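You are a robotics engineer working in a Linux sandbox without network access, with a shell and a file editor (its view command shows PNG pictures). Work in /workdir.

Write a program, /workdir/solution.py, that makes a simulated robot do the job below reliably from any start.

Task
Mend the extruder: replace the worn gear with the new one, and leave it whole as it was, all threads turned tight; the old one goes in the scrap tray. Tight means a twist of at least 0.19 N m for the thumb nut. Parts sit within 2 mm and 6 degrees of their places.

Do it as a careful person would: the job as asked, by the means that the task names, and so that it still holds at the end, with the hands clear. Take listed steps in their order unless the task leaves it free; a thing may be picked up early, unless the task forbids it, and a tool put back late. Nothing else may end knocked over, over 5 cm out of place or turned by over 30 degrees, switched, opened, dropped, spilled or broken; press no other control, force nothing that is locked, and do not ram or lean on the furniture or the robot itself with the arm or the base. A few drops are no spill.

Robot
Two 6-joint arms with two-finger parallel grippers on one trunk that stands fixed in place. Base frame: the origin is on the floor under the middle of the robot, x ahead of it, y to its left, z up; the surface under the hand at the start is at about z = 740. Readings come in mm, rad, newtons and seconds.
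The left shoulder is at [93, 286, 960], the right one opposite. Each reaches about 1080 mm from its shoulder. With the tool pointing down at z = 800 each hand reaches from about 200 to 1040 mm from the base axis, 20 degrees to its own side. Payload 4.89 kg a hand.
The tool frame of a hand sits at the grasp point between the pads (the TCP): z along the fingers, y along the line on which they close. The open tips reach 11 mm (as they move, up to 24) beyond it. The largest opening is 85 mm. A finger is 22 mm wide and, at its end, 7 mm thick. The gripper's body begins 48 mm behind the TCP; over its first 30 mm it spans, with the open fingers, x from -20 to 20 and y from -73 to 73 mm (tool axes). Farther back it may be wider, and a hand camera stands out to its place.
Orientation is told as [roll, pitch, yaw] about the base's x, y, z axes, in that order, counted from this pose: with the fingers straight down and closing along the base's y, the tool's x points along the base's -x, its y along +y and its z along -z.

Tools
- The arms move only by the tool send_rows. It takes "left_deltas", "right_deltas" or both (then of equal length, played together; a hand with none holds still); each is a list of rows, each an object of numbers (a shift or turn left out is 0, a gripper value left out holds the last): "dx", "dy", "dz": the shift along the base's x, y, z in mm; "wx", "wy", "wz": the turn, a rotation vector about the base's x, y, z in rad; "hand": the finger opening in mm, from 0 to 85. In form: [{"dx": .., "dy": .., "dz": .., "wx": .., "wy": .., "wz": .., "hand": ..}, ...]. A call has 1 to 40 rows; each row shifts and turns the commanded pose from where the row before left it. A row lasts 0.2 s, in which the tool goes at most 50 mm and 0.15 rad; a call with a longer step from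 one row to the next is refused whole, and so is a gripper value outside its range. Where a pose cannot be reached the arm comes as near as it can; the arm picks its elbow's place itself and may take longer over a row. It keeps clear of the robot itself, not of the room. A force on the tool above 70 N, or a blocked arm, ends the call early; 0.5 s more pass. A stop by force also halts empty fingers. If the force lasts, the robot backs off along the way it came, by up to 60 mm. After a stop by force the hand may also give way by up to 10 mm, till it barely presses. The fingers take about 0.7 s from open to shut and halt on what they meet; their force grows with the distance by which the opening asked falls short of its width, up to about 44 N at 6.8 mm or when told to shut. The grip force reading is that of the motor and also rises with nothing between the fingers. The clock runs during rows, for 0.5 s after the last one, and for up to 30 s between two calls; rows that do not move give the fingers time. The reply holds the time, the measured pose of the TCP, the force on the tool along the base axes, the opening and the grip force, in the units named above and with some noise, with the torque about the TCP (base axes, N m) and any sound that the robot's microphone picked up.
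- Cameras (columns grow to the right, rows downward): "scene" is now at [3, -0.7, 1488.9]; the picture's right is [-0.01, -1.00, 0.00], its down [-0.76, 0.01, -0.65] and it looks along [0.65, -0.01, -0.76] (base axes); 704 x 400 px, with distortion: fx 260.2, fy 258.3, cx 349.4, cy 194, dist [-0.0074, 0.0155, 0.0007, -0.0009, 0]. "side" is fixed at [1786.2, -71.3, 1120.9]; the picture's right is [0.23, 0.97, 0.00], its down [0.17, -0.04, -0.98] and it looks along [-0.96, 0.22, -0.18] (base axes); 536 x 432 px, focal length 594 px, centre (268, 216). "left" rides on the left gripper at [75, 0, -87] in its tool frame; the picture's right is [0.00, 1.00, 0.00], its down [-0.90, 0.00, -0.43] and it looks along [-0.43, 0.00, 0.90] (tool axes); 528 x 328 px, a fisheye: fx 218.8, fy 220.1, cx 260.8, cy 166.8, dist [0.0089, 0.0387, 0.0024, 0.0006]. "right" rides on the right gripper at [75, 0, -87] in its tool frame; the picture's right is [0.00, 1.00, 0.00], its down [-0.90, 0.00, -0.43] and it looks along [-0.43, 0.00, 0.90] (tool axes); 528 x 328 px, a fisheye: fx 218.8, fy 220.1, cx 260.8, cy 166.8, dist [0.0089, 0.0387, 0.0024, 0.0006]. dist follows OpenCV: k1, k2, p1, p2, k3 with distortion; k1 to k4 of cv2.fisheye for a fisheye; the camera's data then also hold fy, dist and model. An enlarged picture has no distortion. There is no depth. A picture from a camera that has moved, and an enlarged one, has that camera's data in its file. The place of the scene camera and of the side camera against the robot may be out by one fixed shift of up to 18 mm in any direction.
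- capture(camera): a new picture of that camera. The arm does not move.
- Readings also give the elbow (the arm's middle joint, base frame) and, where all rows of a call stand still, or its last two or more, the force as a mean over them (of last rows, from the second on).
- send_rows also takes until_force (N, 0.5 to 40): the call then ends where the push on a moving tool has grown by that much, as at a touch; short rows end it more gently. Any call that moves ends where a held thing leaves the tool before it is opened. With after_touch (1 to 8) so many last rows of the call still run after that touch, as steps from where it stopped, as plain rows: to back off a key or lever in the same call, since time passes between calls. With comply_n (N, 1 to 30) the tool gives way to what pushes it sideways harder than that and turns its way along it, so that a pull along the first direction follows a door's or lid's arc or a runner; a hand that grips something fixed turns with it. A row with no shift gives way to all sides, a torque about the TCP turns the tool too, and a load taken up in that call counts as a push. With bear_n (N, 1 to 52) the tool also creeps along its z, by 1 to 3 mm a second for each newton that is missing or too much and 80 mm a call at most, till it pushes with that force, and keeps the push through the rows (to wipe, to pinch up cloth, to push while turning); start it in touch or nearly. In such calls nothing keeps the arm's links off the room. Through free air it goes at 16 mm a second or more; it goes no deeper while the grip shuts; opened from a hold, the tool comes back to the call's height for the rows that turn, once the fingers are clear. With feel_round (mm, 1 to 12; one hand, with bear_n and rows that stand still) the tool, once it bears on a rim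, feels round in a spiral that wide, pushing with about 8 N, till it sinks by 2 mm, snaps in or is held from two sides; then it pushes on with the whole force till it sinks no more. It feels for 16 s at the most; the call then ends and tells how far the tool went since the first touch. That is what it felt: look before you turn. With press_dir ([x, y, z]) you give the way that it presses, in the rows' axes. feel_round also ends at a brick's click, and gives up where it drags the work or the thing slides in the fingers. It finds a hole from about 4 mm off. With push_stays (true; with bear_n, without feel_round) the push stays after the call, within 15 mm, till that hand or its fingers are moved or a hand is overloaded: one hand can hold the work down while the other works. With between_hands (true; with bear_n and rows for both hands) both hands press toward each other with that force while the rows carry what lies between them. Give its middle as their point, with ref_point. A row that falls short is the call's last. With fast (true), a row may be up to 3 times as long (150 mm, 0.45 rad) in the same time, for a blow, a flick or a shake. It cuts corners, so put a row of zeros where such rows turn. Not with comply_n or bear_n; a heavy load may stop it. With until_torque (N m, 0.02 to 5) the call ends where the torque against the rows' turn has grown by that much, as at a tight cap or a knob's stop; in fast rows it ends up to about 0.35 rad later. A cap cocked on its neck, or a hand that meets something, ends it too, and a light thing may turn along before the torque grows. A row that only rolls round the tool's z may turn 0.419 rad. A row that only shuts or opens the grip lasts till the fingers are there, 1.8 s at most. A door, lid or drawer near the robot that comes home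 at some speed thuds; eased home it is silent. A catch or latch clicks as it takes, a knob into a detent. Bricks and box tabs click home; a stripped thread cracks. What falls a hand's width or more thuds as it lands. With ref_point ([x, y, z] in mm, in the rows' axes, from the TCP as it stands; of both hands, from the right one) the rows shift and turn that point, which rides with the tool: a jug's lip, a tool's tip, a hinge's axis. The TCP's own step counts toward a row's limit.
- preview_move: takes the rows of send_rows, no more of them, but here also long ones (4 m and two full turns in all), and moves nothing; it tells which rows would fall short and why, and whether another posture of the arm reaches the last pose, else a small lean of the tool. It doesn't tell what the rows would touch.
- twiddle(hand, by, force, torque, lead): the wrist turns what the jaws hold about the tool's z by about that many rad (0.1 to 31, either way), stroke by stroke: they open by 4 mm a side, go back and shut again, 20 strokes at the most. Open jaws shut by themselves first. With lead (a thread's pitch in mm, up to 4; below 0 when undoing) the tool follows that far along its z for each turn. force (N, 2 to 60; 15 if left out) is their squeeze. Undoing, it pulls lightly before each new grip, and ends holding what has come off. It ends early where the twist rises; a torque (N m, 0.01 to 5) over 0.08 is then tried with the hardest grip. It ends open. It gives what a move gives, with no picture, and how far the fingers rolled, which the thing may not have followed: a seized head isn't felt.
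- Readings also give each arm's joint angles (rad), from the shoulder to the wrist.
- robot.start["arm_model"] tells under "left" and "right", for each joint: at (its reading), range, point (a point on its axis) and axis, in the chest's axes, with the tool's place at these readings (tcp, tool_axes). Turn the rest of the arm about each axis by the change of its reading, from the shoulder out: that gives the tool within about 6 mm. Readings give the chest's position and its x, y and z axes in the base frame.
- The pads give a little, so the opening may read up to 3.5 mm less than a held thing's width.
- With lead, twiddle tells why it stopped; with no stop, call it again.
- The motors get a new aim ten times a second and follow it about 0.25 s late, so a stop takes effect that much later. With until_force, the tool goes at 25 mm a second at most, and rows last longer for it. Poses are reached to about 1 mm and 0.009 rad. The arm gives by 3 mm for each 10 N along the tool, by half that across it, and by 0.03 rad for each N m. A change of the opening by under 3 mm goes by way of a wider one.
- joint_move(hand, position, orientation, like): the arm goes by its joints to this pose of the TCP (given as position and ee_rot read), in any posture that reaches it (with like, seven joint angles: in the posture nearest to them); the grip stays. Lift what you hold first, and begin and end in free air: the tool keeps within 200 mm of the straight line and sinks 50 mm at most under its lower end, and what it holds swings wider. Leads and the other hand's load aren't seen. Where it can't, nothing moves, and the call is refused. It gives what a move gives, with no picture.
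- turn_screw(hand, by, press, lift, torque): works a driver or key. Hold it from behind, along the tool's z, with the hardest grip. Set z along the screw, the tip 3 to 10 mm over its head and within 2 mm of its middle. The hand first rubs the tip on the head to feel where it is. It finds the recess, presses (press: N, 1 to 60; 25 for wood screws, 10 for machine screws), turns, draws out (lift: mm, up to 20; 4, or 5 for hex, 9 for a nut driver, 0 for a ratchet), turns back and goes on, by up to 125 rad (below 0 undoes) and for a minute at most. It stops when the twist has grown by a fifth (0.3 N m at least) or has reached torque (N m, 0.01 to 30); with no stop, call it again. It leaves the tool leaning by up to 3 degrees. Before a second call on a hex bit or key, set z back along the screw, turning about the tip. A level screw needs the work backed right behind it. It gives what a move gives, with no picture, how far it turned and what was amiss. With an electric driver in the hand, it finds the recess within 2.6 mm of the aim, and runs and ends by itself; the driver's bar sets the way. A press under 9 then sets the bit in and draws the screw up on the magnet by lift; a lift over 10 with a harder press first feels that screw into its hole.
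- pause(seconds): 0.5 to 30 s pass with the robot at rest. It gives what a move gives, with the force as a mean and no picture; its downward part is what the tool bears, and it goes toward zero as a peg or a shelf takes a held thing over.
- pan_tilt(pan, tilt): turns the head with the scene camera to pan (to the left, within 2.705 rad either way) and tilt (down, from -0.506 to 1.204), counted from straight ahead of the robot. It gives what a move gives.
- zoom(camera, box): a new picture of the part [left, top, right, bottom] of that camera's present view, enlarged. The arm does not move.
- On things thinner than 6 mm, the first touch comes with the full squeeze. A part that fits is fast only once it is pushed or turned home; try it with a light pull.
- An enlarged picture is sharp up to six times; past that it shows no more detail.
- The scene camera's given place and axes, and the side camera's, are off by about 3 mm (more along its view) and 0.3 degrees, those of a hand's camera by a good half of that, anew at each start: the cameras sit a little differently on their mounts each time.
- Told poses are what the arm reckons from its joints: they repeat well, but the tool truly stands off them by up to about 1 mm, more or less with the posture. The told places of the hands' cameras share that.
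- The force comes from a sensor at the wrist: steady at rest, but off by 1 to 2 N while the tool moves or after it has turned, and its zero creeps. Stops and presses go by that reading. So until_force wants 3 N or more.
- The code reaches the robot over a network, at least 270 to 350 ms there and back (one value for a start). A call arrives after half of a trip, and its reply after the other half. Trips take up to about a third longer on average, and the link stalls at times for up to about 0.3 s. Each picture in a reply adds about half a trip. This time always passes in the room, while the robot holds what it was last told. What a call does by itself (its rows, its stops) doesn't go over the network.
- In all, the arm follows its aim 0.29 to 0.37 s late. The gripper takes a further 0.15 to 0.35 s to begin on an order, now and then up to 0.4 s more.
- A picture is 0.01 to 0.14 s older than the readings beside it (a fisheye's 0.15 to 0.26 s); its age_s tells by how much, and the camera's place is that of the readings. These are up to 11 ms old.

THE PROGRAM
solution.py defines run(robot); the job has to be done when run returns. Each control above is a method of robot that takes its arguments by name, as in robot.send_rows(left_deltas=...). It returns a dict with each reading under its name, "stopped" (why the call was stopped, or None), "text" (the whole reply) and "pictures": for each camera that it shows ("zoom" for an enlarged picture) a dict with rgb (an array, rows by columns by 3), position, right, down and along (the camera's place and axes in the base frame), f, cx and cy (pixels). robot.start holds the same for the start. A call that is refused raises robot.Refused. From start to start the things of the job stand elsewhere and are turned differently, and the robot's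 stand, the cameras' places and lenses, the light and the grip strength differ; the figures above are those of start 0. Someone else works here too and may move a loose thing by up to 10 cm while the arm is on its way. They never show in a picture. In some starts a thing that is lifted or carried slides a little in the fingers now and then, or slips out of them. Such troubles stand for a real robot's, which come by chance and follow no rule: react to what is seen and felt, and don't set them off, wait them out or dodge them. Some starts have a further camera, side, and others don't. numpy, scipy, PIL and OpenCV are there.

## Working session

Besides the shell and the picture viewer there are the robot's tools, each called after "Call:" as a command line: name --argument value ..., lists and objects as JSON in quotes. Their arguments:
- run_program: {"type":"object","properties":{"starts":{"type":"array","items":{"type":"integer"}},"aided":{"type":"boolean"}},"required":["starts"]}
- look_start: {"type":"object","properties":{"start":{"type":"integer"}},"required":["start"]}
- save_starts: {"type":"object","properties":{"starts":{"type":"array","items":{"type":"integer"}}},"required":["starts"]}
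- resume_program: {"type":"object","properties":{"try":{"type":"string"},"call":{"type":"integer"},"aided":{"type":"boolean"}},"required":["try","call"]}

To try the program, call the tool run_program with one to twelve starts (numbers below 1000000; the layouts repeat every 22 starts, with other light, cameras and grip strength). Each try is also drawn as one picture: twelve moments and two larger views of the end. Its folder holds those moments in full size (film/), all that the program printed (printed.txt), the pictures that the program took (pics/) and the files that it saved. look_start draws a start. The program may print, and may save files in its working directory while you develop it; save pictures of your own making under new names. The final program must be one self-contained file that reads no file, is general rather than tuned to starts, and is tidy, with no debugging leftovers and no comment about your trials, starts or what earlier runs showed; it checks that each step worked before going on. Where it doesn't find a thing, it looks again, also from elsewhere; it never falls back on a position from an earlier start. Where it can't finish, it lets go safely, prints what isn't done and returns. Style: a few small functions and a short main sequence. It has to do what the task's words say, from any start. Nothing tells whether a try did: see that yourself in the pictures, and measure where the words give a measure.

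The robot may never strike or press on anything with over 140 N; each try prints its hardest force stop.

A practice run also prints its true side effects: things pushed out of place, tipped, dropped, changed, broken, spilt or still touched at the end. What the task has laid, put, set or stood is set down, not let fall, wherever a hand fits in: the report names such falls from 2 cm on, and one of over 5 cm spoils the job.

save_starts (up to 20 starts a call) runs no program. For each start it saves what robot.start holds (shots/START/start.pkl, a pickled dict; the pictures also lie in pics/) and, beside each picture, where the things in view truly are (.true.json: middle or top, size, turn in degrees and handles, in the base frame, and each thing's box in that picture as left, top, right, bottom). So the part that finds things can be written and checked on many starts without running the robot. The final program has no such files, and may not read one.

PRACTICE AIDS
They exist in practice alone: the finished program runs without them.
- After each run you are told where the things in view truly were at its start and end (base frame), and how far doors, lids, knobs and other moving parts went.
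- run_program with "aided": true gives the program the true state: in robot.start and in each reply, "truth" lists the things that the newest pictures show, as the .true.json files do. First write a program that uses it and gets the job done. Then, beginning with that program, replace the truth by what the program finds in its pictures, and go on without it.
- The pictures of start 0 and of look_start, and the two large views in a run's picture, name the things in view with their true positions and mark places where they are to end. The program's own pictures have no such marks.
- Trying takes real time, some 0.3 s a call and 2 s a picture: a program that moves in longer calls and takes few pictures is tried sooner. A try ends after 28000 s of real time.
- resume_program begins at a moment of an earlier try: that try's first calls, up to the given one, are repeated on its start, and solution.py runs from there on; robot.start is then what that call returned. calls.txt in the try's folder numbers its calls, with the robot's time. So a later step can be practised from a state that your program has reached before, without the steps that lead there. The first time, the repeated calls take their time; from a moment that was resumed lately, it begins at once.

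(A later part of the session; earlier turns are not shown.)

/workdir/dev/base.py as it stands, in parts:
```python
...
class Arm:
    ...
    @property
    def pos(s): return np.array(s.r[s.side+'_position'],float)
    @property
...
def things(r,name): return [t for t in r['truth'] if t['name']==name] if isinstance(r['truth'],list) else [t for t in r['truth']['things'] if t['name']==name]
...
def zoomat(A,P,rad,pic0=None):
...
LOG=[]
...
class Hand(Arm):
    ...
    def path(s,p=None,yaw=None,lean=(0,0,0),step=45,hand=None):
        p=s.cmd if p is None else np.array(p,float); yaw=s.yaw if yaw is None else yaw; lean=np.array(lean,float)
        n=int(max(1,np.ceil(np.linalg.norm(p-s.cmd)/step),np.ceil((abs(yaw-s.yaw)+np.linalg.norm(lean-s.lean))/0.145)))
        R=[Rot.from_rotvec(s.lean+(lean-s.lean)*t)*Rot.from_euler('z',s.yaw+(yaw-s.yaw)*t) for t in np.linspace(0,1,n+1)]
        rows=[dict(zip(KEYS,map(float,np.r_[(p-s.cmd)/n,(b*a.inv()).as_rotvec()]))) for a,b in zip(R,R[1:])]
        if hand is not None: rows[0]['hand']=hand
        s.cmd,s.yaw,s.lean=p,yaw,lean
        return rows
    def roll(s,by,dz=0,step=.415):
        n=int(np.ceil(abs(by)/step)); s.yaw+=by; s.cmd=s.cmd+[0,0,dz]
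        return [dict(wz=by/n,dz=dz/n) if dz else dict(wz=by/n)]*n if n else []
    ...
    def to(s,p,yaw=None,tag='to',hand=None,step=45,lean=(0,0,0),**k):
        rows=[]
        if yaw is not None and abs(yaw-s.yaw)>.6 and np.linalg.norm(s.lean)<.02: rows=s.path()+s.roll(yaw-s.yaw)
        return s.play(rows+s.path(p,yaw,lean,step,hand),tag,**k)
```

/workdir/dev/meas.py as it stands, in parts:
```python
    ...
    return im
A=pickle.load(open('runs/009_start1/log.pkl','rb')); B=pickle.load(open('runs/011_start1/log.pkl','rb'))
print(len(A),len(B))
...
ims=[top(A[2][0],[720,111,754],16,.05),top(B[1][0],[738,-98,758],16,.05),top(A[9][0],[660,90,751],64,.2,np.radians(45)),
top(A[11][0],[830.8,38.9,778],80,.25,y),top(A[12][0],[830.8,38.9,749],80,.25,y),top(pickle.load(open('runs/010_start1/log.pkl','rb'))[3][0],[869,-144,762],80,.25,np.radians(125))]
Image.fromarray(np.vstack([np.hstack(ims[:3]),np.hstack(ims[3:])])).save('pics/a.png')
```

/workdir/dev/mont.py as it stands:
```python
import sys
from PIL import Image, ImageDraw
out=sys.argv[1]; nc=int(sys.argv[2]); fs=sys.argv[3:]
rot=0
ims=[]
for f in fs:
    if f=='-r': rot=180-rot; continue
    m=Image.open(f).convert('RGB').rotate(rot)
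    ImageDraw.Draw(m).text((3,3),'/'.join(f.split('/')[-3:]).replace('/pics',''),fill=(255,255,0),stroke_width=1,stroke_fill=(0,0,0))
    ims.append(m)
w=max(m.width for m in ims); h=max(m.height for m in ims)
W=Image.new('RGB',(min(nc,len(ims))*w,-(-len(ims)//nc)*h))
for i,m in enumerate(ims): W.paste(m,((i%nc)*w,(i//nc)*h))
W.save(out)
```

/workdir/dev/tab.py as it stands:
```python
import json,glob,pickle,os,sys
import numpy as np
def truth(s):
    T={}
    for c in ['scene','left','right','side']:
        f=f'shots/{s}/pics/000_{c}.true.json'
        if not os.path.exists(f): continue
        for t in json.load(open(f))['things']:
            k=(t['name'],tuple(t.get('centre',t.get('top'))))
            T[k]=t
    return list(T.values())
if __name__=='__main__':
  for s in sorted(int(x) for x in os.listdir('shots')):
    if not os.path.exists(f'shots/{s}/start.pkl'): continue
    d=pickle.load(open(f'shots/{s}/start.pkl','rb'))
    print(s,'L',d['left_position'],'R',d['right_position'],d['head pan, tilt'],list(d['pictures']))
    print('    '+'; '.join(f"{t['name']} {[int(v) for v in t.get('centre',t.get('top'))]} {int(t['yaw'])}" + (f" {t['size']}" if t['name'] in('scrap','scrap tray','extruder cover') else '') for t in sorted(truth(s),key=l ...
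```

View /workdir/pics/a.png

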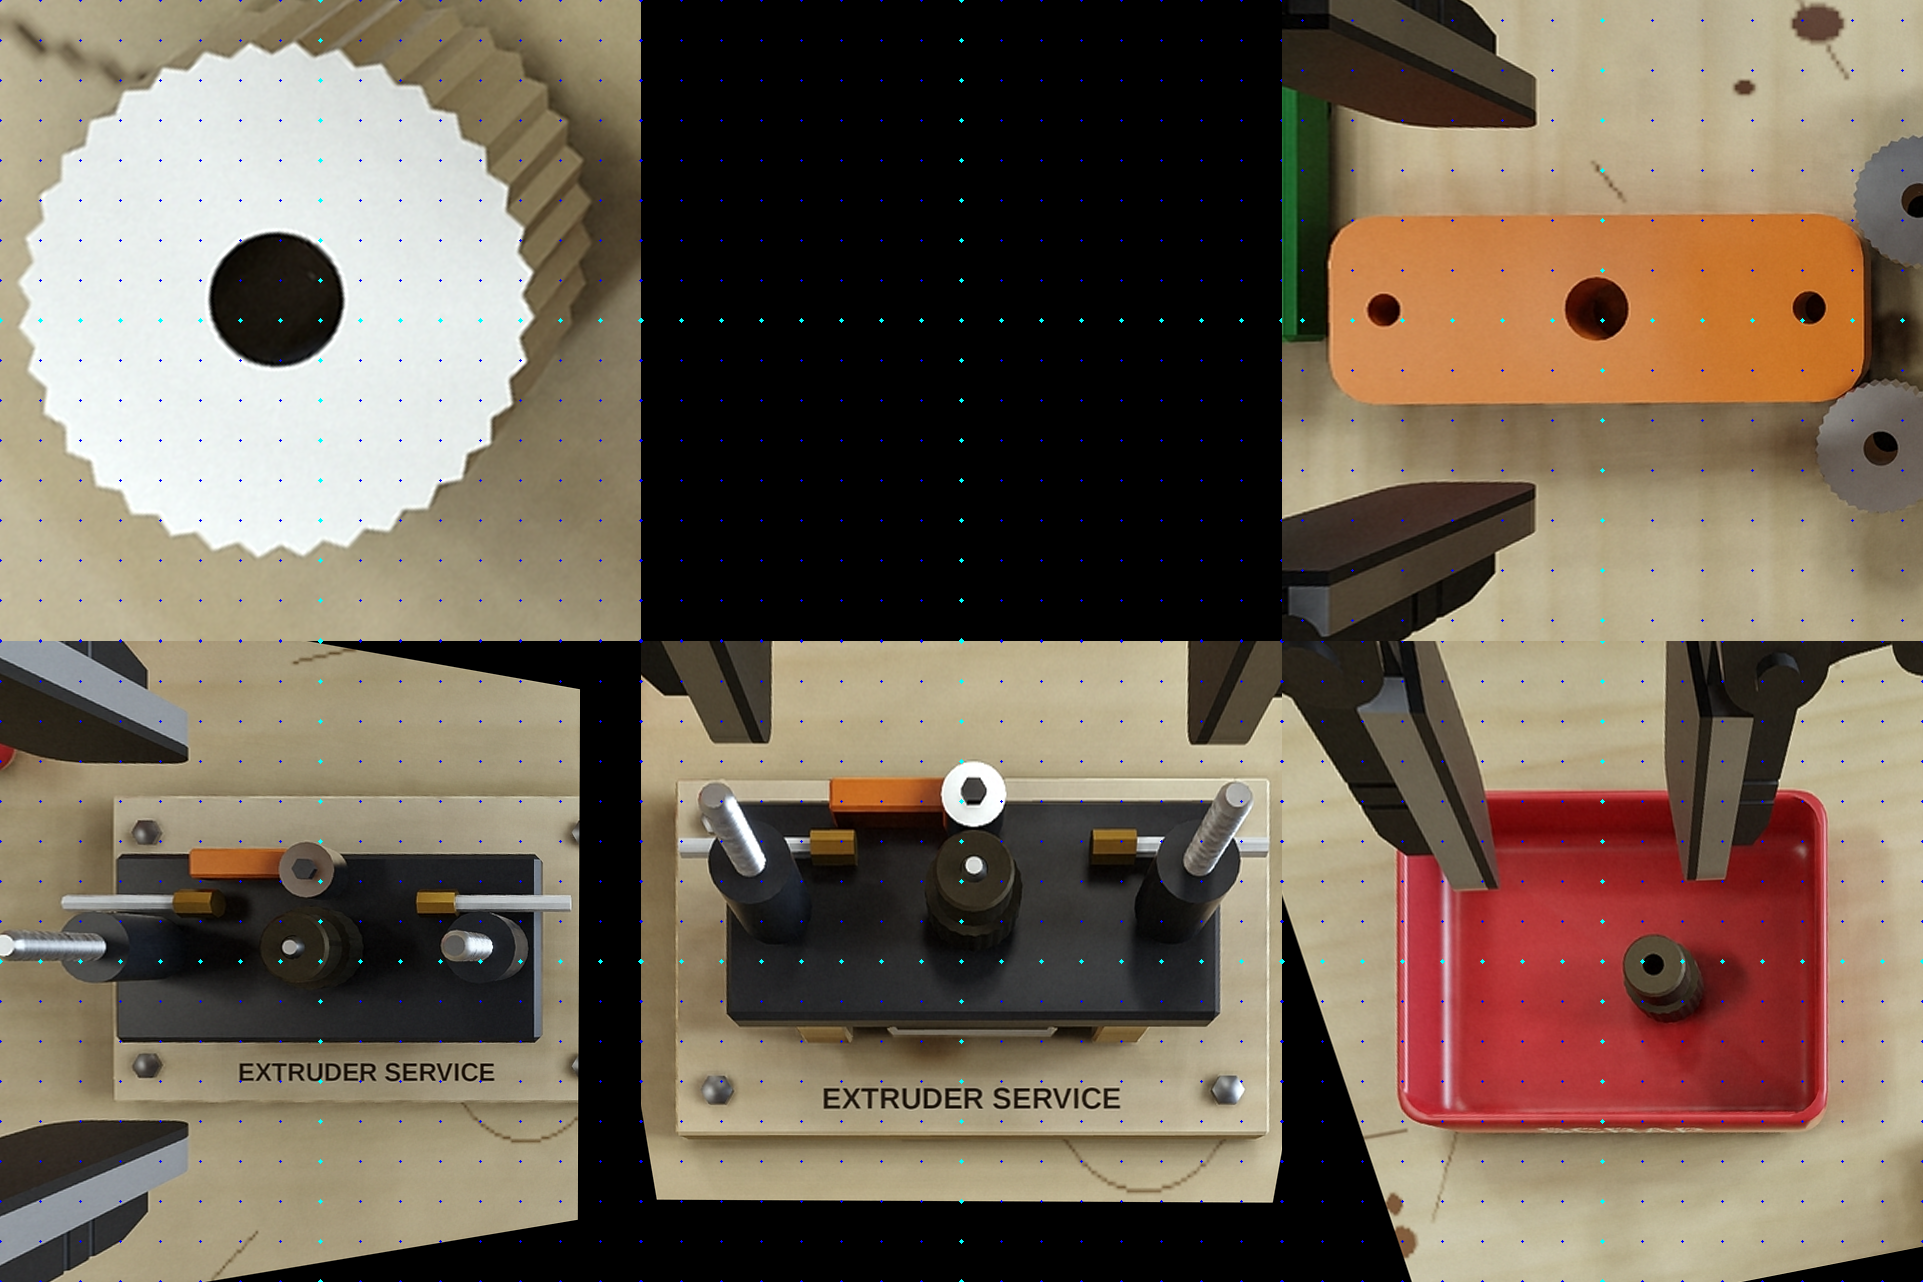

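```bash
cd /workdir && python3 - <<'E'
import sys; sys.path.insert(0,'dev')
from tab import truth
for s in range(22):
    for t in truth(s):
        if t['name']=='new gear' and (t['tilt'] or t['centre'][2]!=749) or t['name']=='spare part holder' and s in(4,19): print(s,t)
E
cat dev/base.py > solution.py; cat >> solution.py <<'E'
def run(robot):
    L=Hand(robot,'left'); Z=lambda p,z:np.array([p[0],p[1],z])
    g=np.array(things(robot.start,'new gear')[0]['centre']); c=np.array(things(robot.start,'extruder cover')[0]['centre'])
    u=(c-[60,420,0])[:2]; u/=np.linalg.norm(u); y=np.arctan2(u[1],u[0])
    L.to(Z(c[:2]-150*u,1040),y); LOG.append((robot.capture(camera='left')['pictures']['left'],{},L.r['truth'])); zoomat(L,g,40); zoomat(L,c,90)
    for yaw in (0,-135):
        L.to(Z(g,875),np.radians(yaw)); LOG.append((robot.capture(camera='left')['pictures']['left'],{},L.r['truth'])); zoomat(L,g,35)
E
```

```text
3 {'name': 'new gear', 'centre': [649.0, -59.0, 758.0], 'size': [20.0, 20.0, 18.0], 'yaw': -12.0, 'tilt': 0, 'foot_top_z': [749.0, 767.0], 'box': [270, 283, 284, 299]}
4 {'name': 'new gear', 'centre': [733.0, 92.0, 750.0], 'size': [20.0, 20.0, 18.0], 'yaw': 128.0, 'tilt': 90, 'foot_top_z': [736.0, 764.0], 'box': [212, 271, 225, 283]}
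4 {'name': 'spare part holder', 'centre': [686.0, 85.0, 750.0], 'size': [60.0, 48.0, 20.0], 'yaw': 127.0, 'tilt': 0, 'foot_top_z': [740.0, 760.0], 'box': [185, 257, 223, 280]}
19 {'name': 'new gear', 'centre': [626.0, 99.0, 750.0], 'size': [20.0, 20.0, 18.0], 'yaw': 10.0, 'tilt': 90, 'foot_top_z': [736.0, 764.0]}
19 {'name': 'spare part holder', 'centre': [634.0, 47.0, 750.0], 'size': [60.0, 48.0, 20.0], 'yaw': 140.0, 'tilt': 0, 'foot_top_z': [740.0, 760.0], 'box': [184, 262, 222, 281]}
```

Call:
run_program --starts '[3,4,19]' --aided true

```text
start 3: the program ran to its end; ended at 11 s after 10 calls; force stops 0; side effects: none; picture: runs/012_start3/film.png
truly, at the start (base frame, mm): new gear middle [649.0, -59.0, 758.0], turned -12.0 degrees; extruder cover middle [704.0, -53.0, 804.0], turned -135.0 degrees; thumb nut middle [734.0, -22.0, 817.0], turned -135.0 degrees; thumb nut middle [673.0, -83.0, 817.0], turned -135.0 degrees; worn gear middle [704.0, -53.0, 787.0], turned -135.0 degrees; scrap top [839.0, 45.0, 744.0], turned 151.0 degrees; spare part holder middle [697.0, -300.0, 750.0], turned -135.0 degrees; leaflet middle [915.0, -282.0, 873.0], turned -133.0 degrees; scrap tray middle [839.0, 45.0, 751.0], turned 151.0 degrees
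truly, at the end (base frame, mm): new gear middle [649.0, -59.0, 758.0], turned -12.0 degrees; extruder cover middle [704.0, -53.0, 804.0], turned -135.0 degrees; thumb nut middle [734.0, -22.0, 817.0], turned -135.0 degrees; thumb nut middle [673.0, -83.0, 817.0], turned -135.0 degrees; worn gear middle [704.0, -53.0, 787.0], turned -135.0 degrees; scrap top [839.0, 45.0, 744.0], turned 151.0 degrees; scrap tray middle [839.0, 45.0, 751.0], turned 151.0 degrees; spare part holder middle [697.0, -300.0, 750.0], turned -135.0 degrees; leaflet middle [915.0, -282.0, 873.0], turned -133.0 degrees; contour slice middle [960.0, 175.0, 745.0], turned -135.0 degrees; contour slice middle [1019.0, 117.0, 745.0], turned -135.0 degrees
to e=[ 0.6 -0.9  0.2] t 2.1 [583.7, 34.9, 1040.2] [0.002, 0.0, -0.634] F [0.9, 0.1, 1.0] Mz -0.01 w 85.3 g 0.1 
to e=[-0.6  0.3 -0.1] t 6.0 [648.4, -58.7, 874.9] [0.002, 0.0, -0.003] F [-0.2, 0.5, -0.2] Mz 0.0 w 85.3 g 0.1 
to e=[-0.3  0.5  0. ] t 9.5 [648.7, -58.5, 875.0] [-0.002, -0.004, -2.361] F [1.8, -1.9, 2.5] Mz -0.02 w 85.3 g 0.1

start 4: the program ran to its end; ended at 11 s after 10 calls; force stops 0; side effects: none; picture: runs/012_start4/film.png
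truly, at the start (base frame, mm): new gear middle [733.0, 92.0, 750.0], turned 128.0 degrees; extruder cover middle [866.0, 145.0, 804.0], turned 135.0 degrees; thumb nut middle [897.0, 115.0, 817.0], turned 135.0 degrees; thumb nut middle [836.0, 175.0, 817.0], turned 135.0 degrees; scrap top [861.0, 1.0, 744.0], turned 134.0 degrees; leaflet middle [650.0, -107.0, 873.0], turned 138.0 degrees; spare part holder middle [686.0, 85.0, 750.0], turned 127.0 degrees
truly, at the end (base frame, mm): new gear middle [733.0, 92.0, 750.0], turned 128.0 degrees; extruder cover middle [866.0, 145.0, 804.0], turned 135.0 degrees; thumb nut middle [897.0, 115.0, 817.0], turned 135.0 degrees; thumb nut middle [836.0, 175.0, 817.0], turned 135.0 degrees; worn gear middle [866.0, 145.0, 787.0], turned 135.0 degrees; scrap top [861.0, 1.0, 744.0], turned 134.0 degrees; spare part holder middle [686.0, 85.0, 750.0], turned 127.0 degrees; scrap tray middle [861.0, 1.0, 751.0], turned 134.0 degrees; leaflet middle [650.0, -107.0, 873.0], turned 138.0 degrees; contour slice middle [1036.0, -170.0, 745.0], turned 135.0 degrees; contour slice middle [982.0, -224.0, 745.0], turned 135.0 degrees; contour slice middle [1094.0, -111.0, 745.0], turned 135.0 degrees
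to e=[-0.1 -0.1  0. ] t 1.9 [723.9, 193.3, 1040.0] [0.003, 0.002, -0.328] F [-0.3, 1.6, 0.6] Mz -0.01 w 85.3 g 0.1 
to e=[0.1 0.2 0.6] t 5.7 [733.1, 92.2, 875.6] [0.0, -0.002, -0.002] F [0.3, 0.1, 0.2] Mz 0.0 w 85.3 g 0.0 
to e=[0.2 0.1 0.4] t 9.6 [733.2, 92.1, 875.4] [-0.002, 0.002, -2.356] F [0.8, 7.2, 1.8] Mz -0.06 w 85.3 g 0.0

start 19: the program ran to its end; ended at 10 s after 10 calls; force stops 0; side effects: none; picture: runs/012_start19/film.png
truly, at the start (base frame, mm): new gear middle [626.0, 99.0, 750.0], turned 10.0 degrees; extruder cover middle [831.0, 110.0, 804.0], turned 135.0 degrees; thumb nut middle [861.0, 79.0, 817.0], turned 135.0 degrees; thumb nut middle [800.0, 140.0, 817.0], turned 135.0 degrees; worn gear middle [831.0, 110.0, 787.0], turned 135.0 degrees; scrap top [934.0, 8.0, 744.0], turned -129.0 degrees; leaflet middle [592.0, -114.0, 873.0], turned 136.0 degrees; spare part holder middle [634.0, 47.0, 750.0], turned 140.0 degrees
truly, at the end (base frame, mm): new gear middle [626.0, 99.0, 750.0], turned 10.0 degrees; extruder cover middle [831.0, 110.0, 804.0], turned 135.0 degrees; thumb nut middle [861.0, 79.0, 817.0], turned 135.0 degrees; thumb nut middle [800.0, 140.0, 817.0], turned 135.0 degrees; worn gear middle [831.0, 110.0, 787.0], turned 135.0 degrees; scrap top [934.0, 8.0, 744.0], turned -129.0 degrees; spare part holder middle [634.0, 47.0, 750.0], turned 140.0 degrees; leaflet middle [592.0, -114.0, 873.0], turned 136.0 degrees; scrap tray middle [934.0, 8.0, 751.0], turned -129.0 degrees
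to e=[-0.4 -0.5  0. ] t 1.8 [691.4, 165.5, 1040.0] [0.0, 0.0, -0.384] F [-0.3, -3.1, 0.8] Mz 0.04 w 85.1 g 0.1 
to e=[-0.3  0.   0.1] t 5.3 [625.7, 99.0, 875.1] [0.004, -0.003, -0.002] F [0.7, 0.3, 0.6] Mz 0.02 w 85.1 g 0.1 
to e=[-0.3  0.1  0.1] t 8.8 [625.7, 99.1, 875.1] [0.0, -0.003, -2.355] F [-1.6, -10.5, 1.7] Mz 0.17 w 85.1 g 0.1
```

```bash
cd /workdir; ls -d --full-time -l runs/01[2-4]*; python3 dev/mont.py pics/a.png 4 $(ls runs/01[2-4]*/pics/*zoom.png)
```

```text
drwxr-xr-x 4 agent agent 4096 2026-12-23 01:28:04.724421989 +0000 runs/012_start19
drwxr-xr-x 4 agent agent 4096 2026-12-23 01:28:03.484421943 +0000 runs/012_start3
drwxr-xr-x 4 agent agent 4096 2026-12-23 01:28:06.836422066 +0000 runs/012_start4
```

View /workdir/pics/a.png

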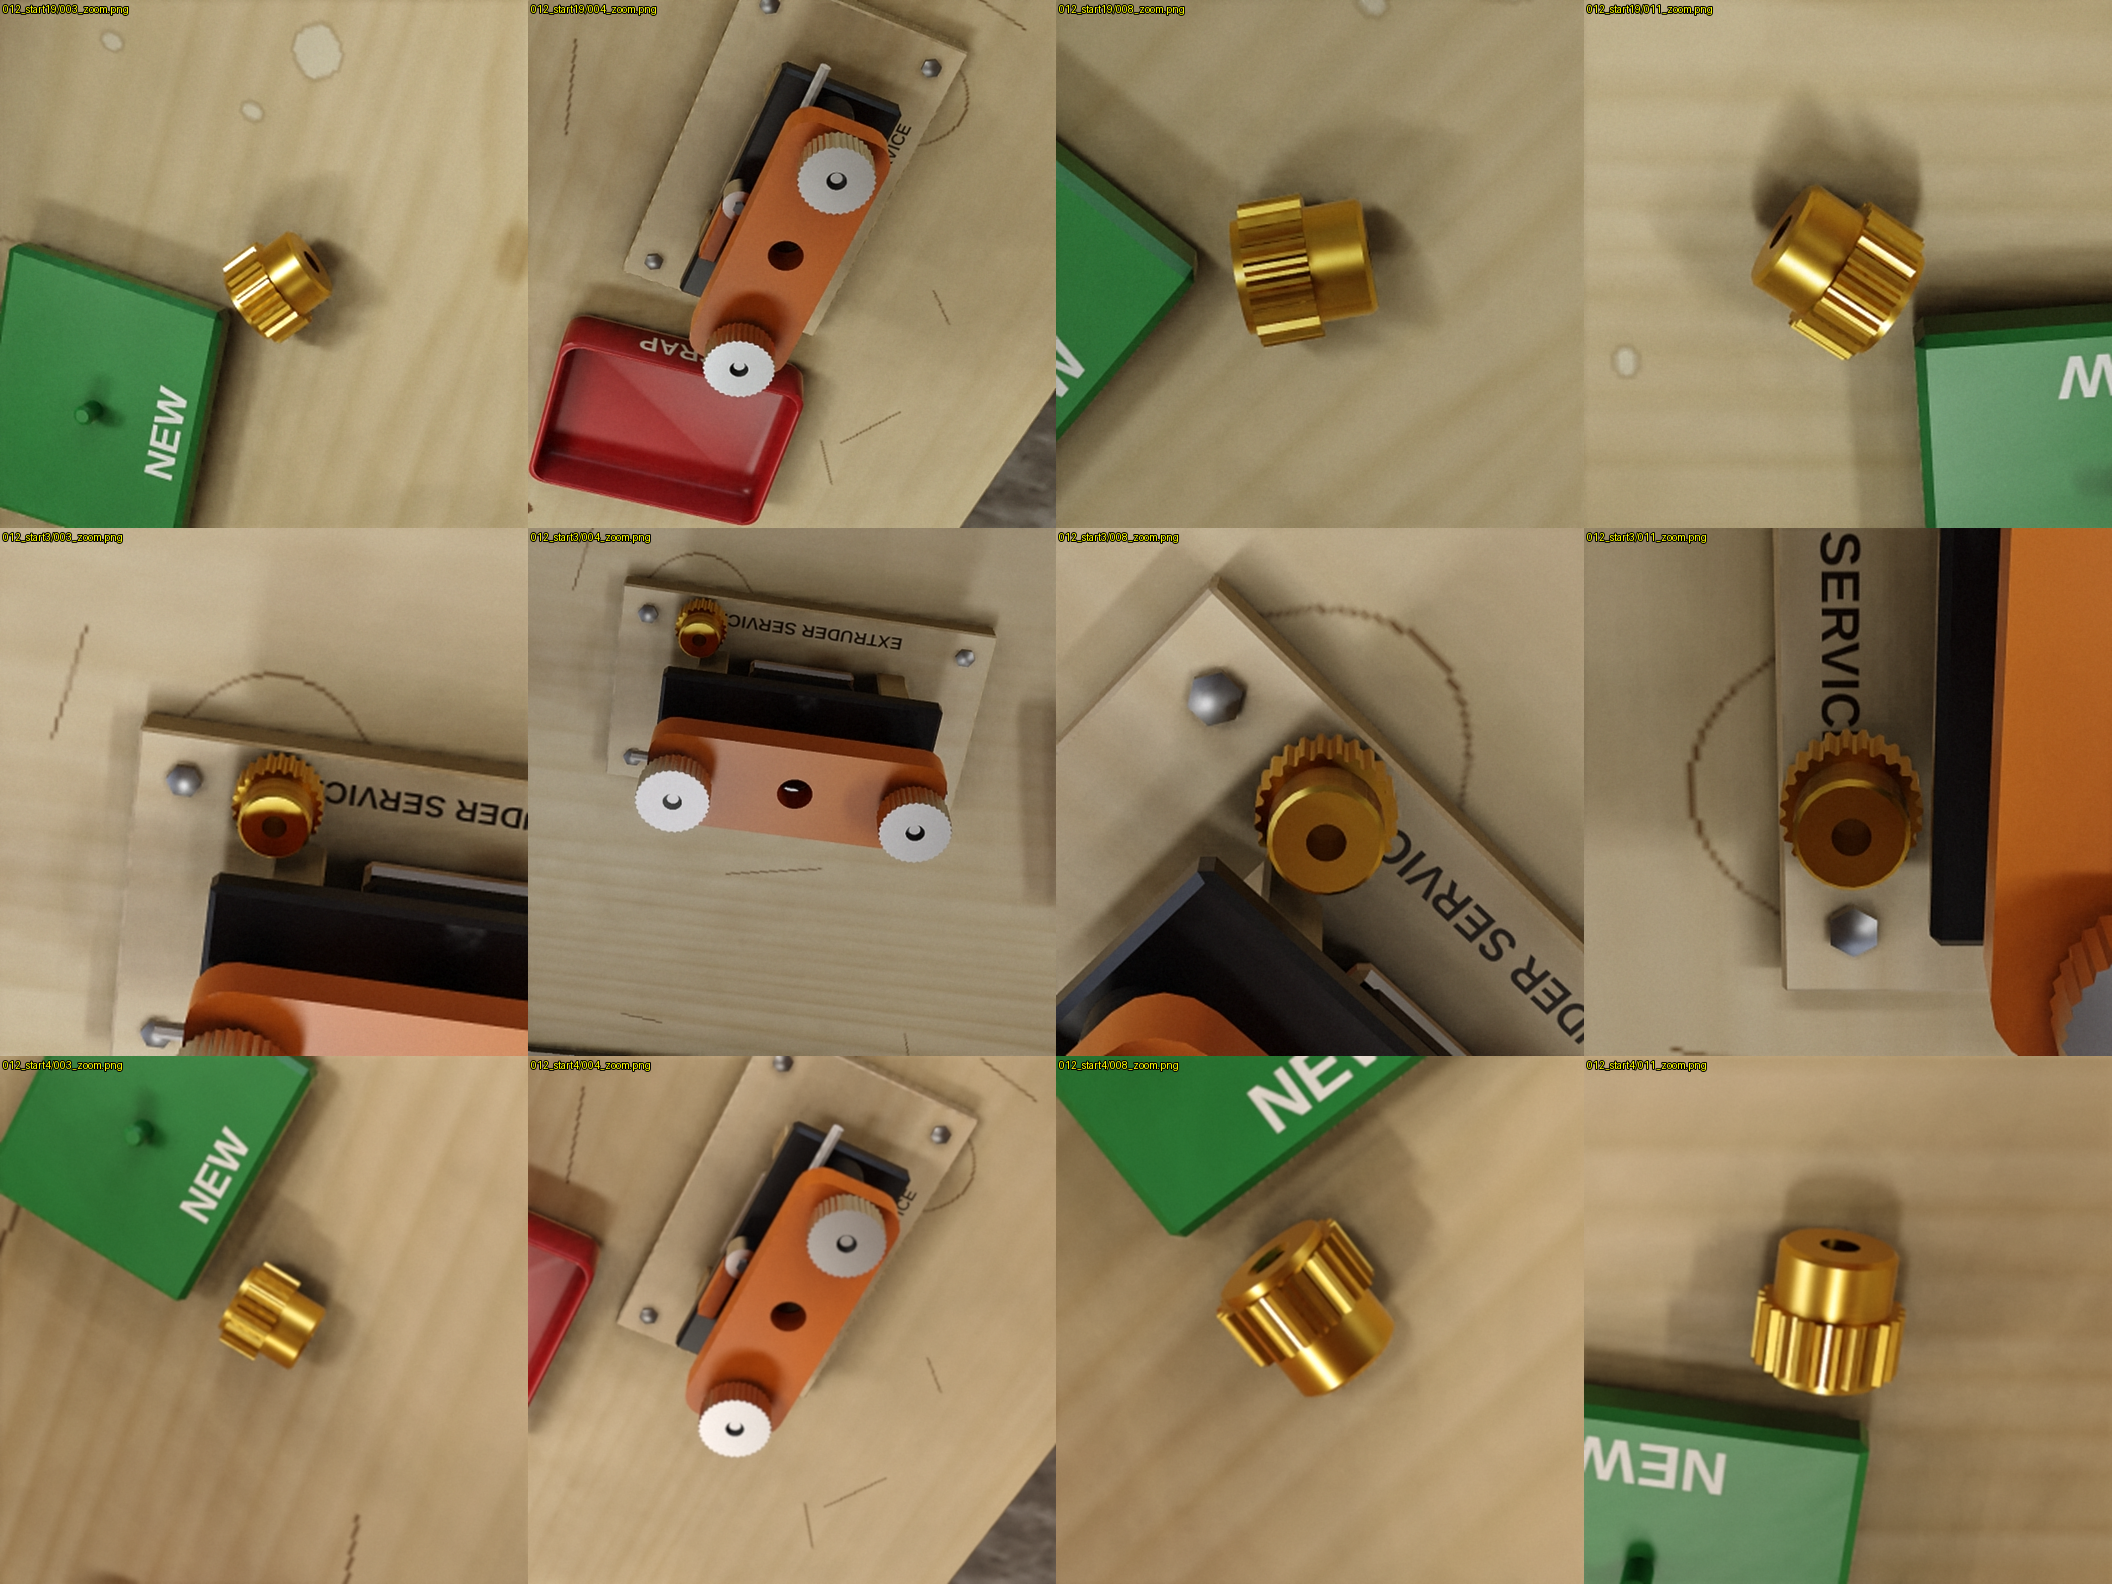

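```bash
cd /workdir && cat > dev/p1_vision.py <<'E'
"""Replace the worn drive gear of the extruder.

Lengths are in mm, angles in rad. A pose is a 4 x 4 matrix in the base frame. A hand's
frame has its origin at the TCP, x away from the camera, y along the closing line, z up.
"""
from dataclasses import dataclass

import cv2
import numpy as np
from scipy.optimize import least_squares
from scipy.spatial.transform import Rotation

BENCH = 740.0
UP = np.array([0.0, 0.0, 1.0])


class Unfinished(Exception):
    """A step cannot be completed."""


# ---------------------------------------------------------------- geometry

def pose_of(position, yaw=0.0, pitch=0.0, roll=0.0):
    pose = np.eye(4)
    pose[:3, :3] = Rotation.from_euler("xyz", [roll, pitch, yaw]).as_matrix()
    pose[:3, 3] = position
    return pose


def to_base(pose, points):
    return np.asarray(points) @ pose[:3, :3].T + pose[:3, 3]


def to_local(pose, points):
    return (np.asarray(points) - pose[:3, 3]) @ pose[:3, :3]


def nudged(pose, change):
    """The pose shifted by change[:3] and turned about its origin by change[3:]."""
    moved = pose.copy()
    moved[:3, 3] += change[:3]
    moved[:3, :3] = Rotation.from_rotvec(change[3:]).as_matrix() @ pose[:3, :3]
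    return moved


def at_height(point, z):
    return np.array([point[0], point[1], z], float)


def heading(vector):
    return np.arctan2(vector[1], vector[0])


def wrap(angle, period=2 * np.pi):
    return (angle + period / 2) % period - period / 2


def apart(a, b):
    """Distance between two points as seen from above."""
    return np.hypot(a[0] - b[0], a[1] - b[1])


def unit(vectors):
    return vectors / (np.linalg.norm(vectors, axis=-1, keepdims=True) + 1e-12)


# ---------------------------------------------------------------- shapes

def rounded_outline(x, half_x, half_y, radius, count):
    """Evenly spaced points of a rounded rectangle about (x, 0), with their tangents."""
    angles = (np.arange(241) + 0.5) * np.pi / 120
    ring = np.c_[np.cos(angles), np.sin(angles), 0 * angles]
    line = radius * ring + np.sign(ring) * [half_x - radius, half_y - radius, 0] + [x, 0, 0]
    way = np.r_[0, np.cumsum(np.linalg.norm(np.diff(line, axis=0), axis=1))]
    stops = np.linspace(0, way[-1], count, endpoint=False)
    points = np.stack([np.interp(stops, way, column) for column in line.T], 1)
    return points, unit(np.roll(points, -1, 0) - np.roll(points, 1, 0))


class Shape:
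    """A solid made of prisms (x, half length, half width, corner radius, foot, top), with
    further visible circles (x, radius, z) such as the mouths of bores."""

    def __init__(self, prisms, circles=()):
        self.prisms = prisms
        self.radius = max(abs(x) + r + np.hypot(a - r, b - r) for x, a, b, r, _, _ in prisms)
        self.foot = min(prism[4] for prism in prisms)
        self.top = max(prism[5] for prism in prisms)
        self.round = all(prism[1] == prism[3] for prism in prisms)
        self.walls = [rounded_outline(*prism[:4], 97) for prism in prisms]
        rims = [(points + z * UP, tangents)
                for (points, tangents), prism in zip(self.walls, prisms) for z in prism[4:]]
        for x, radius, z in circles:
            points, tangents = rounded_outline(x, radius, radius, radius, 60)
            rims.append((points + z * UP, tangents))
        self.points = np.vstack([points for points, _ in rims])
        self.tangents = np.vstack([tangents for _, tangents in rims])

    def contains(self, points, margin=-0.05):
        inside = np.zeros(points.shape[:-1], bool)
        for x, half_x, half_y, radius, foot, top in self.prisms:
            dx = np.maximum(np.abs(points[..., 0] - x) - half_x + radius, 0)
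            dy = np.maximum(np.abs(points[..., 1]) - half_y + radius, 0)
            inside |= ((np.hypot(dx, dy) < radius + margin)
                       & (points[..., 2] > foot - margin) & (points[..., 2] < top + margin))
        return inside

    def edges(self, pose, eye):
        """Points and tangents, in the base frame, of the edges that show from eye."""
        eye = to_local(pose, eye)
        points, tangents = [self.points], [self.tangents]
        for (wall, along), prism in zip(self.walls, self.prisms):
            facing = np.cross(eye - wall, along)[:, 2] > 0
            heights = np.arange(prism[4] + 0.5, prism[5], self.radius / 20)
            for point in wall[facing != np.roll(facing, 1)]:
                points.append(point + np.outer(heights, UP))
                tangents.append(np.tile(UP, (len(heights), 1)))
        points, tangents = np.vstack(points), np.vstack(tangents)
        sight = points + np.geomspace(0.4, 50, 14)[:, None, None] * unit(eye - points)
        shown = ~self.contains(sight).any(0)
        return to_base(pose, points[shown]), tangents[shown] @ pose[:3, :3].T

    def lowest(self, pose):
        return to_base(pose, self.points)[:, 2].min()


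def disc(radius, foot, top, x=0.0):
    return x, radius, radius, radius, foot, top


STUDS = (-43.0, 43.0)
NUT = Shape([disc(8, -7, -4), disc(12.7, -4, 7)], [(0, 3.4, -7), (0, 3.4, 7)])
GEAR = Shape([disc(9.6, -8, 1), disc(8, 1, 8.2)], [(0, 2.8, -9), (0, 2.8, 9), (0, 7.2, 9)])
COVER = Shape([(0, 54, 19, 10, -5.5, 5.5)], [(0, 6.4, 5.5)] + [(x, 3.35, 5.5) for x in STUDS])
TRAY = Shape([(0, 55, 42.5, 8, -11, 11)])
CLOSED = Shape(COVER.prisms + [disc(12.7, 8.5, 19.5, x) for x in STUDS],
               [(0, 6.4, 5.5)] + [(x, 3.4, 19.5) for x in STUDS])


# ---------------------------------------------------------------- pictures

def project(picture, points):
    """Pixel (column, row) at which each point shows."""
    rays = np.asarray(points, float) - picture["position"]
    x, y, z = (rays @ picture[axis] for axis in ("right", "down", "along"))
    k = picture.get("dist", np.zeros(4))
    across = np.hypot(x, y) + 1e-9
    if picture.get("model") == "fisheye":
        t = np.arctan2(across, z)
        spread = t * (1 + k[0] * t**2 + k[1] * t**4 + k[2] * t**6 + k[3] * t**8)
    else:
        t = across / np.maximum(z, 1e-3)
        spread = t * (1 + k[0] * np.minimum(t, 2)**2 + k[1] * np.minimum(t, 2)**4)
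    column = picture["cx"] + picture["f"] * spread * x / across
    row = picture["cy"] + picture.get("fy", picture["f"]) * spread * y / across
    return np.stack([column, row], -1) - 0.5


def along_sight(picture, points, z):
    """Where the lines of sight through the points meet the level z."""
    rays = np.asarray(points, float) - picture["position"]
    return picture["position"] + rays * (z - picture["position"][2]) / rays[..., 2:]


def sample(image, pixels, border=cv2.BORDER_REPLICATE):
    pixels = np.clip(pixels, -9, 9999).astype(np.float32)
    return cv2.remap(image, pixels[..., 0], pixels[..., 1], cv2.INTER_LINEAR, borderMode=border)


def level_grid(centre, reach, cell):
    """Points of a level square about centre: x grows with the column, y with the row."""
    steps = cell * np.arange(-int(reach / cell), int(reach / cell) + 1)
    x, y = np.meshgrid(steps, steps)
    return np.dstack([x, y, 0 * x]) + centre


def shades(picture):
    """The picture on a scale on which contrast depends little on the light."""
    if "shades" not in picture:
        rgb = cv2.GaussianBlur(picture["rgb"].astype(np.float32), (0, 0), 0.8)
        picture["shades"] = np.log(rgb + np.float32(0.3 * rgb.mean() + 1))
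    return picture["shades"]


def edge_field(picture, grid):
    """Edge directions on the grid, as the cosine and sine of twice the normal's angle."""
    view = cv2.GaussianBlur(sample(shades(picture), project(picture, grid)), (0, 0), 1.0)
    gy, gx = np.gradient(view, axis=(0, 1))
    field = np.dstack([(gx * gx - gy * gy).mean(2), (2 * gx * gy).mean(2)])
    power = (gx * gx + gy * gy).mean(2)
    return field / (0.5 * power + 0.5 * cv2.GaussianBlur(power, (0, 0), 2.0) + 2e-4)[..., None]


def best_matches(picture, shape, poses, reach):
    """Slide each pose about on its level; return them where they match best, best first."""
    centre = poses[0][:3, 3]
    pixel = np.linalg.norm(centre - picture["position"]) / picture["f"]
    cell = max(0.25 + shape.radius / 80, 0.7 * pixel)
    size = int((shape.radius + 2 * shape.top) / cell)
    field = edge_field(picture, level_grid(centre, size * cell + reach, cell))
    matches = []
    for pose in poses:
        points, tangents = shape.edges(pose, picture["position"])
        flat = along_sight(picture, points, centre[2])
        twice = 2 * heading((along_sight(picture, points + tangents, centre[2]) - flat).T)
        cells = np.clip(np.rint((flat - centre) / cell).astype(int) + size, 0, 2 * size)
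        stencil = np.zeros((2 * size + 1, 2 * size + 1, 2), np.float32)
        np.add.at(stencil, (cells[:, 1], cells[:, 0]), -np.c_[np.cos(twice), np.sin(twice)])
        scores = cv2.matchTemplate(field, stencil, cv2.TM_CCORR) / len(points)
        _, score, _, spot = cv2.minMaxLoc(scores)
        shift = cell * (np.array(spot) - len(scores) // 2)
        matches.append((score, nudged(pose, np.r_[shift, 0, 0, 0, 0])))
    return [pose for _, pose in sorted(matches, key=lambda match: -match[0])]


def nearest_edges(picture, pixels, normals, window):
    """For each pixel, how far along its normal an edge lies, and how distinct it is (0 to 1)."""
    steps = np.arange(-np.ceil(2 * window), np.ceil(2 * window) + 0.1, 0.25)
    line = pixels[:, None] + steps[:, None] * normals[:, None]
    across = normals[:, None, ::-1] * [1, -1]
    slope, sideways = (np.linalg.norm(sample(shades(picture), line + way)
                                      - sample(shades(picture), line - way), axis=2)
                       for way in (normals[:, None], across))
    crest = (slope >= np.roll(slope, 1, 1)) & (slope >= np.roll(slope, -1, 1)) & (slope > sideways)
    crest[:, [0, -1]] = False
    best = (crest * np.sqrt(slope) * np.exp(-0.5 * (steps / window)**2)).argmax(1)
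    strength = (crest * slope)[np.arange(len(best)), best]
    return steps[best], strength**2 / (strength**2 + 0.07**2)


def refine(picture, shape, pose, freedom):
    """Fit the shape's edges to the picture. freedom is the doubt about each of the three
    shifts and turns. Returns the pose and the share of the edges that the picture shows."""
    pixel = np.linalg.norm(pose[:3, 3] - picture["position"]) / picture["f"]
    freedom = np.asarray(freedom, float)
    change = np.zeros(6)
    for window in (1.2, 0.9, 0.6, 0.45, 0.35, 0.35):
        window *= max(1 / pixel, 3.0, shape.radius / 40 / pixel)
        points, tangents = shape.edges(pose, picture["position"])
        pixels = project(picture, points)
        normals = unit(project(picture, points + 0.1 * tangents) - pixels)[:, ::-1] * [1, -1]
        gaps, distinct = nearest_edges(picture, pixels, normals, window)
        motions = [*np.eye(3), *(np.cross(axis, points - pose[:3, 3]) for axis in np.eye(3))]
        slopes = np.stack([((project(picture, points + 1e-3 * motion) - pixels) * normals).sum(1)
                           for motion in motions], 1) * freedom / 1e-3
        weighted = slopes.T * distinct / (window**2 + gaps**2)
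        step = np.linalg.solve(weighted @ slopes + np.eye(6), weighted @ gaps - change)
        change += step
        pose = nudged(pose, step * freedom)
    return pose, np.mean(distinct * (np.abs(gaps) < 1.2 * window))
E
cat > dev/tv.py <<'E'
import sys,pickle,time; sys.path.insert(0,'dev')
from p1_vision import *
from PIL import Image
np.set_printoptions(precision=2,suppress=True,linewidth=200)
def log(n): return pickle.load(open(f'runs/{n}/log.pkl','rb'))
def draw(pic,shape,pose,txt=''):
    im=pic['rgb'].copy()
    if pose is not None:
        for u,v in project(pic,shape.edges(pose,pic['position'])[0]): cv2.circle(im,(int(u*16),int(v*16)),14,(0,255,255),-1,cv2.LINE_AA,4)
    cv2.putText(im,txt,(4,18),0,.55,(0,0,0),3); cv2.putText(im,txt,(4,18),0,.55,(255,255,0),1)
    return im
def sheet(ims,fn='pics/a.png',nc=4,size=528):
    ims=[cv2.resize(m,(size,size*m.shape[0]//m.shape[1]),interpolation=cv2.INTER_AREA) for m in ims]
    h=max(m.shape[0] for m in ims)
    W=np.zeros((-(-len(ims)//nc)*h,min(nc,len(ims))*size,3),'u1')
    for i,m in enumerate(ims): W[i//nc*h:i//nc*h+m.shape[0],i%nc*size:i%nc*size+size]=m
    Image.fromarray(W).save(fn)
def desc(p): return f"{p[:3,3]} axis tilt {np.degrees(np.arccos(min(1,p[2,2]))):.1f} dir {np.degrees(heading(p[:3,2])):.0f} yaw {np.degrees(heading(p[:3,0])):.1f}"
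if __name__=='__main__':
    A,B,C,D=log('007_start1'),log('009_start1'),log('010_start1'),log('011_start1')
    E3,E4,E19=log('012_start3'),log('012_start4'),log('012_start19')
    cases=[(A[0][0],NUT,[800,69,817]),(B[1][0],NUT,[800,70,842]),(B[2][0],NUT,[720,111,747]),(B[9][0],COVER,[660,90,745.5]),
     (D[3][0],GEAR,[831,39,810]),(D[4][0],GEAR,[831,39,787]),(B[13][0],GEAR,[831,39,787]),(C[3][0],TRAY,[869,-144,751]),
     (E3[1][0],GEAR,[649,-59,758]),(E3[2][0],CLOSED,[704,-53,804.5]),(E4[1][0],GEAR,[733,92,750]),(E4[4][0],GEAR,[733,92,750]),(E4[6][0],GEAR,[733,92,750]),(E19[1][0],GEAR,[626,99,750]),(E19[4][0],GEAR,[626,99,750]),(E19[6][0],GEAR,[626,99,750])]
    ims=[]
    for pic,sh,c in cases:
        t=time.time(); res=[]
        groups=[[pose_of(c)],[pose_of(c,0,np.pi)],[pose_of(c,y,np.pi/2) for y in np.arange(24)*np.pi/12]] if sh.round else [[pose_of(c,y) for y in np.arange(45)*np.pi/45]]
        for g in groups:
            for p in best_matches(pic,sh,g,15)[:3]:
                res.append(refine(pic,sh,p,[3,3,3,.02,.02,.2]))
        p,q=max(res,key=lambda r:r[1]); print(np.array([r[1] for r in res]),desc(p),'%.2fs'%(time.time()-t))
        ims.append(draw(pic,sh,p,'%.2f'%q))
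    sheet(ims)
E
python3 dev/tv.py
```

```text
[0.91 0.47 0.38 0.38 0.39] [800.08  69.53 814.57] axis tilt 0.9 dir -43 yaw -2.0 0.24s
[0.93 0.45 0.61 0.44 0.64] [796.91  69.91 839.82] axis tilt 0.9 dir 40 yaw -8.0 0.18s
[0.91 0.42 0.25 0.29 0.29] [716.99 111.16 745.13] axis tilt 1.0 dir 75 yaw -2.9 0.18s
[0.98 0.98 0.47] [656.98  90.21 744.  ] axis tilt 0.2 dir 108 yaw 45.3 0.15s
[0.79 0.5  0.55 0.54 0.5 ] [827.41  39.01 807.96] axis tilt 1.4 dir 133 yaw 4.8 0.25s
[0.86 0.6  0.57 0.61 0.65] [827.8   40.17 786.89] axis tilt 0.7 dir -85 yaw -9.6 0.24s
[0.91 0.72 0.6  0.6  0.57] [828.61  40.39 788.22] axis tilt 0.7 dir -110 yaw -8.7 0.25s
[0.81 0.59 0.37] [ 867.01 -145.18  746.54] axis tilt 2.9 dir 9 yaw 124.2 0.14s
[0.81 0.61 0.58 0.53 0.54] [652.3  -59.3  757.27] axis tilt 0.7 dir -21 yaw -8.7 0.19s
[0.91 0.91 0.55] [707.58 -54.99 801.08] axis tilt 0.5 dir -180 yaw 45.0 0.24s
[0.39 0.6  0.54 0.5  0.49] [728.25  91.8  748.47] axis tilt 179.7 dir 45 yaw 143.3 0.19s
[0.48 0.62 0.58 0.81 0.49] [730.28  90.19 750.2 ] axis tilt 92.0 dir 36 yaw -150.2 0.22s
[0.48 0.48 0.67 0.69 0.67] [730.35  89.79 750.94] axis tilt 90.1 dir 133 yaw -37.4 0.24s
[0.45 0.29 0.5  0.49 0.51] [626.17  96.06 749.52] axis tilt 89.9 dir -1 yaw -31.9 0.19s
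[0.51 0.64 0.56 0.66 0.62] [627.84  95.5  741.32] axis tilt 87.5 dir 2 yaw 3.9 0.22s
[0.5  0.62 0.54 0.58 0.56] [628.9   97.77 748.15] axis tilt 179.4 dir -4 yaw 177.6 0.22s
```

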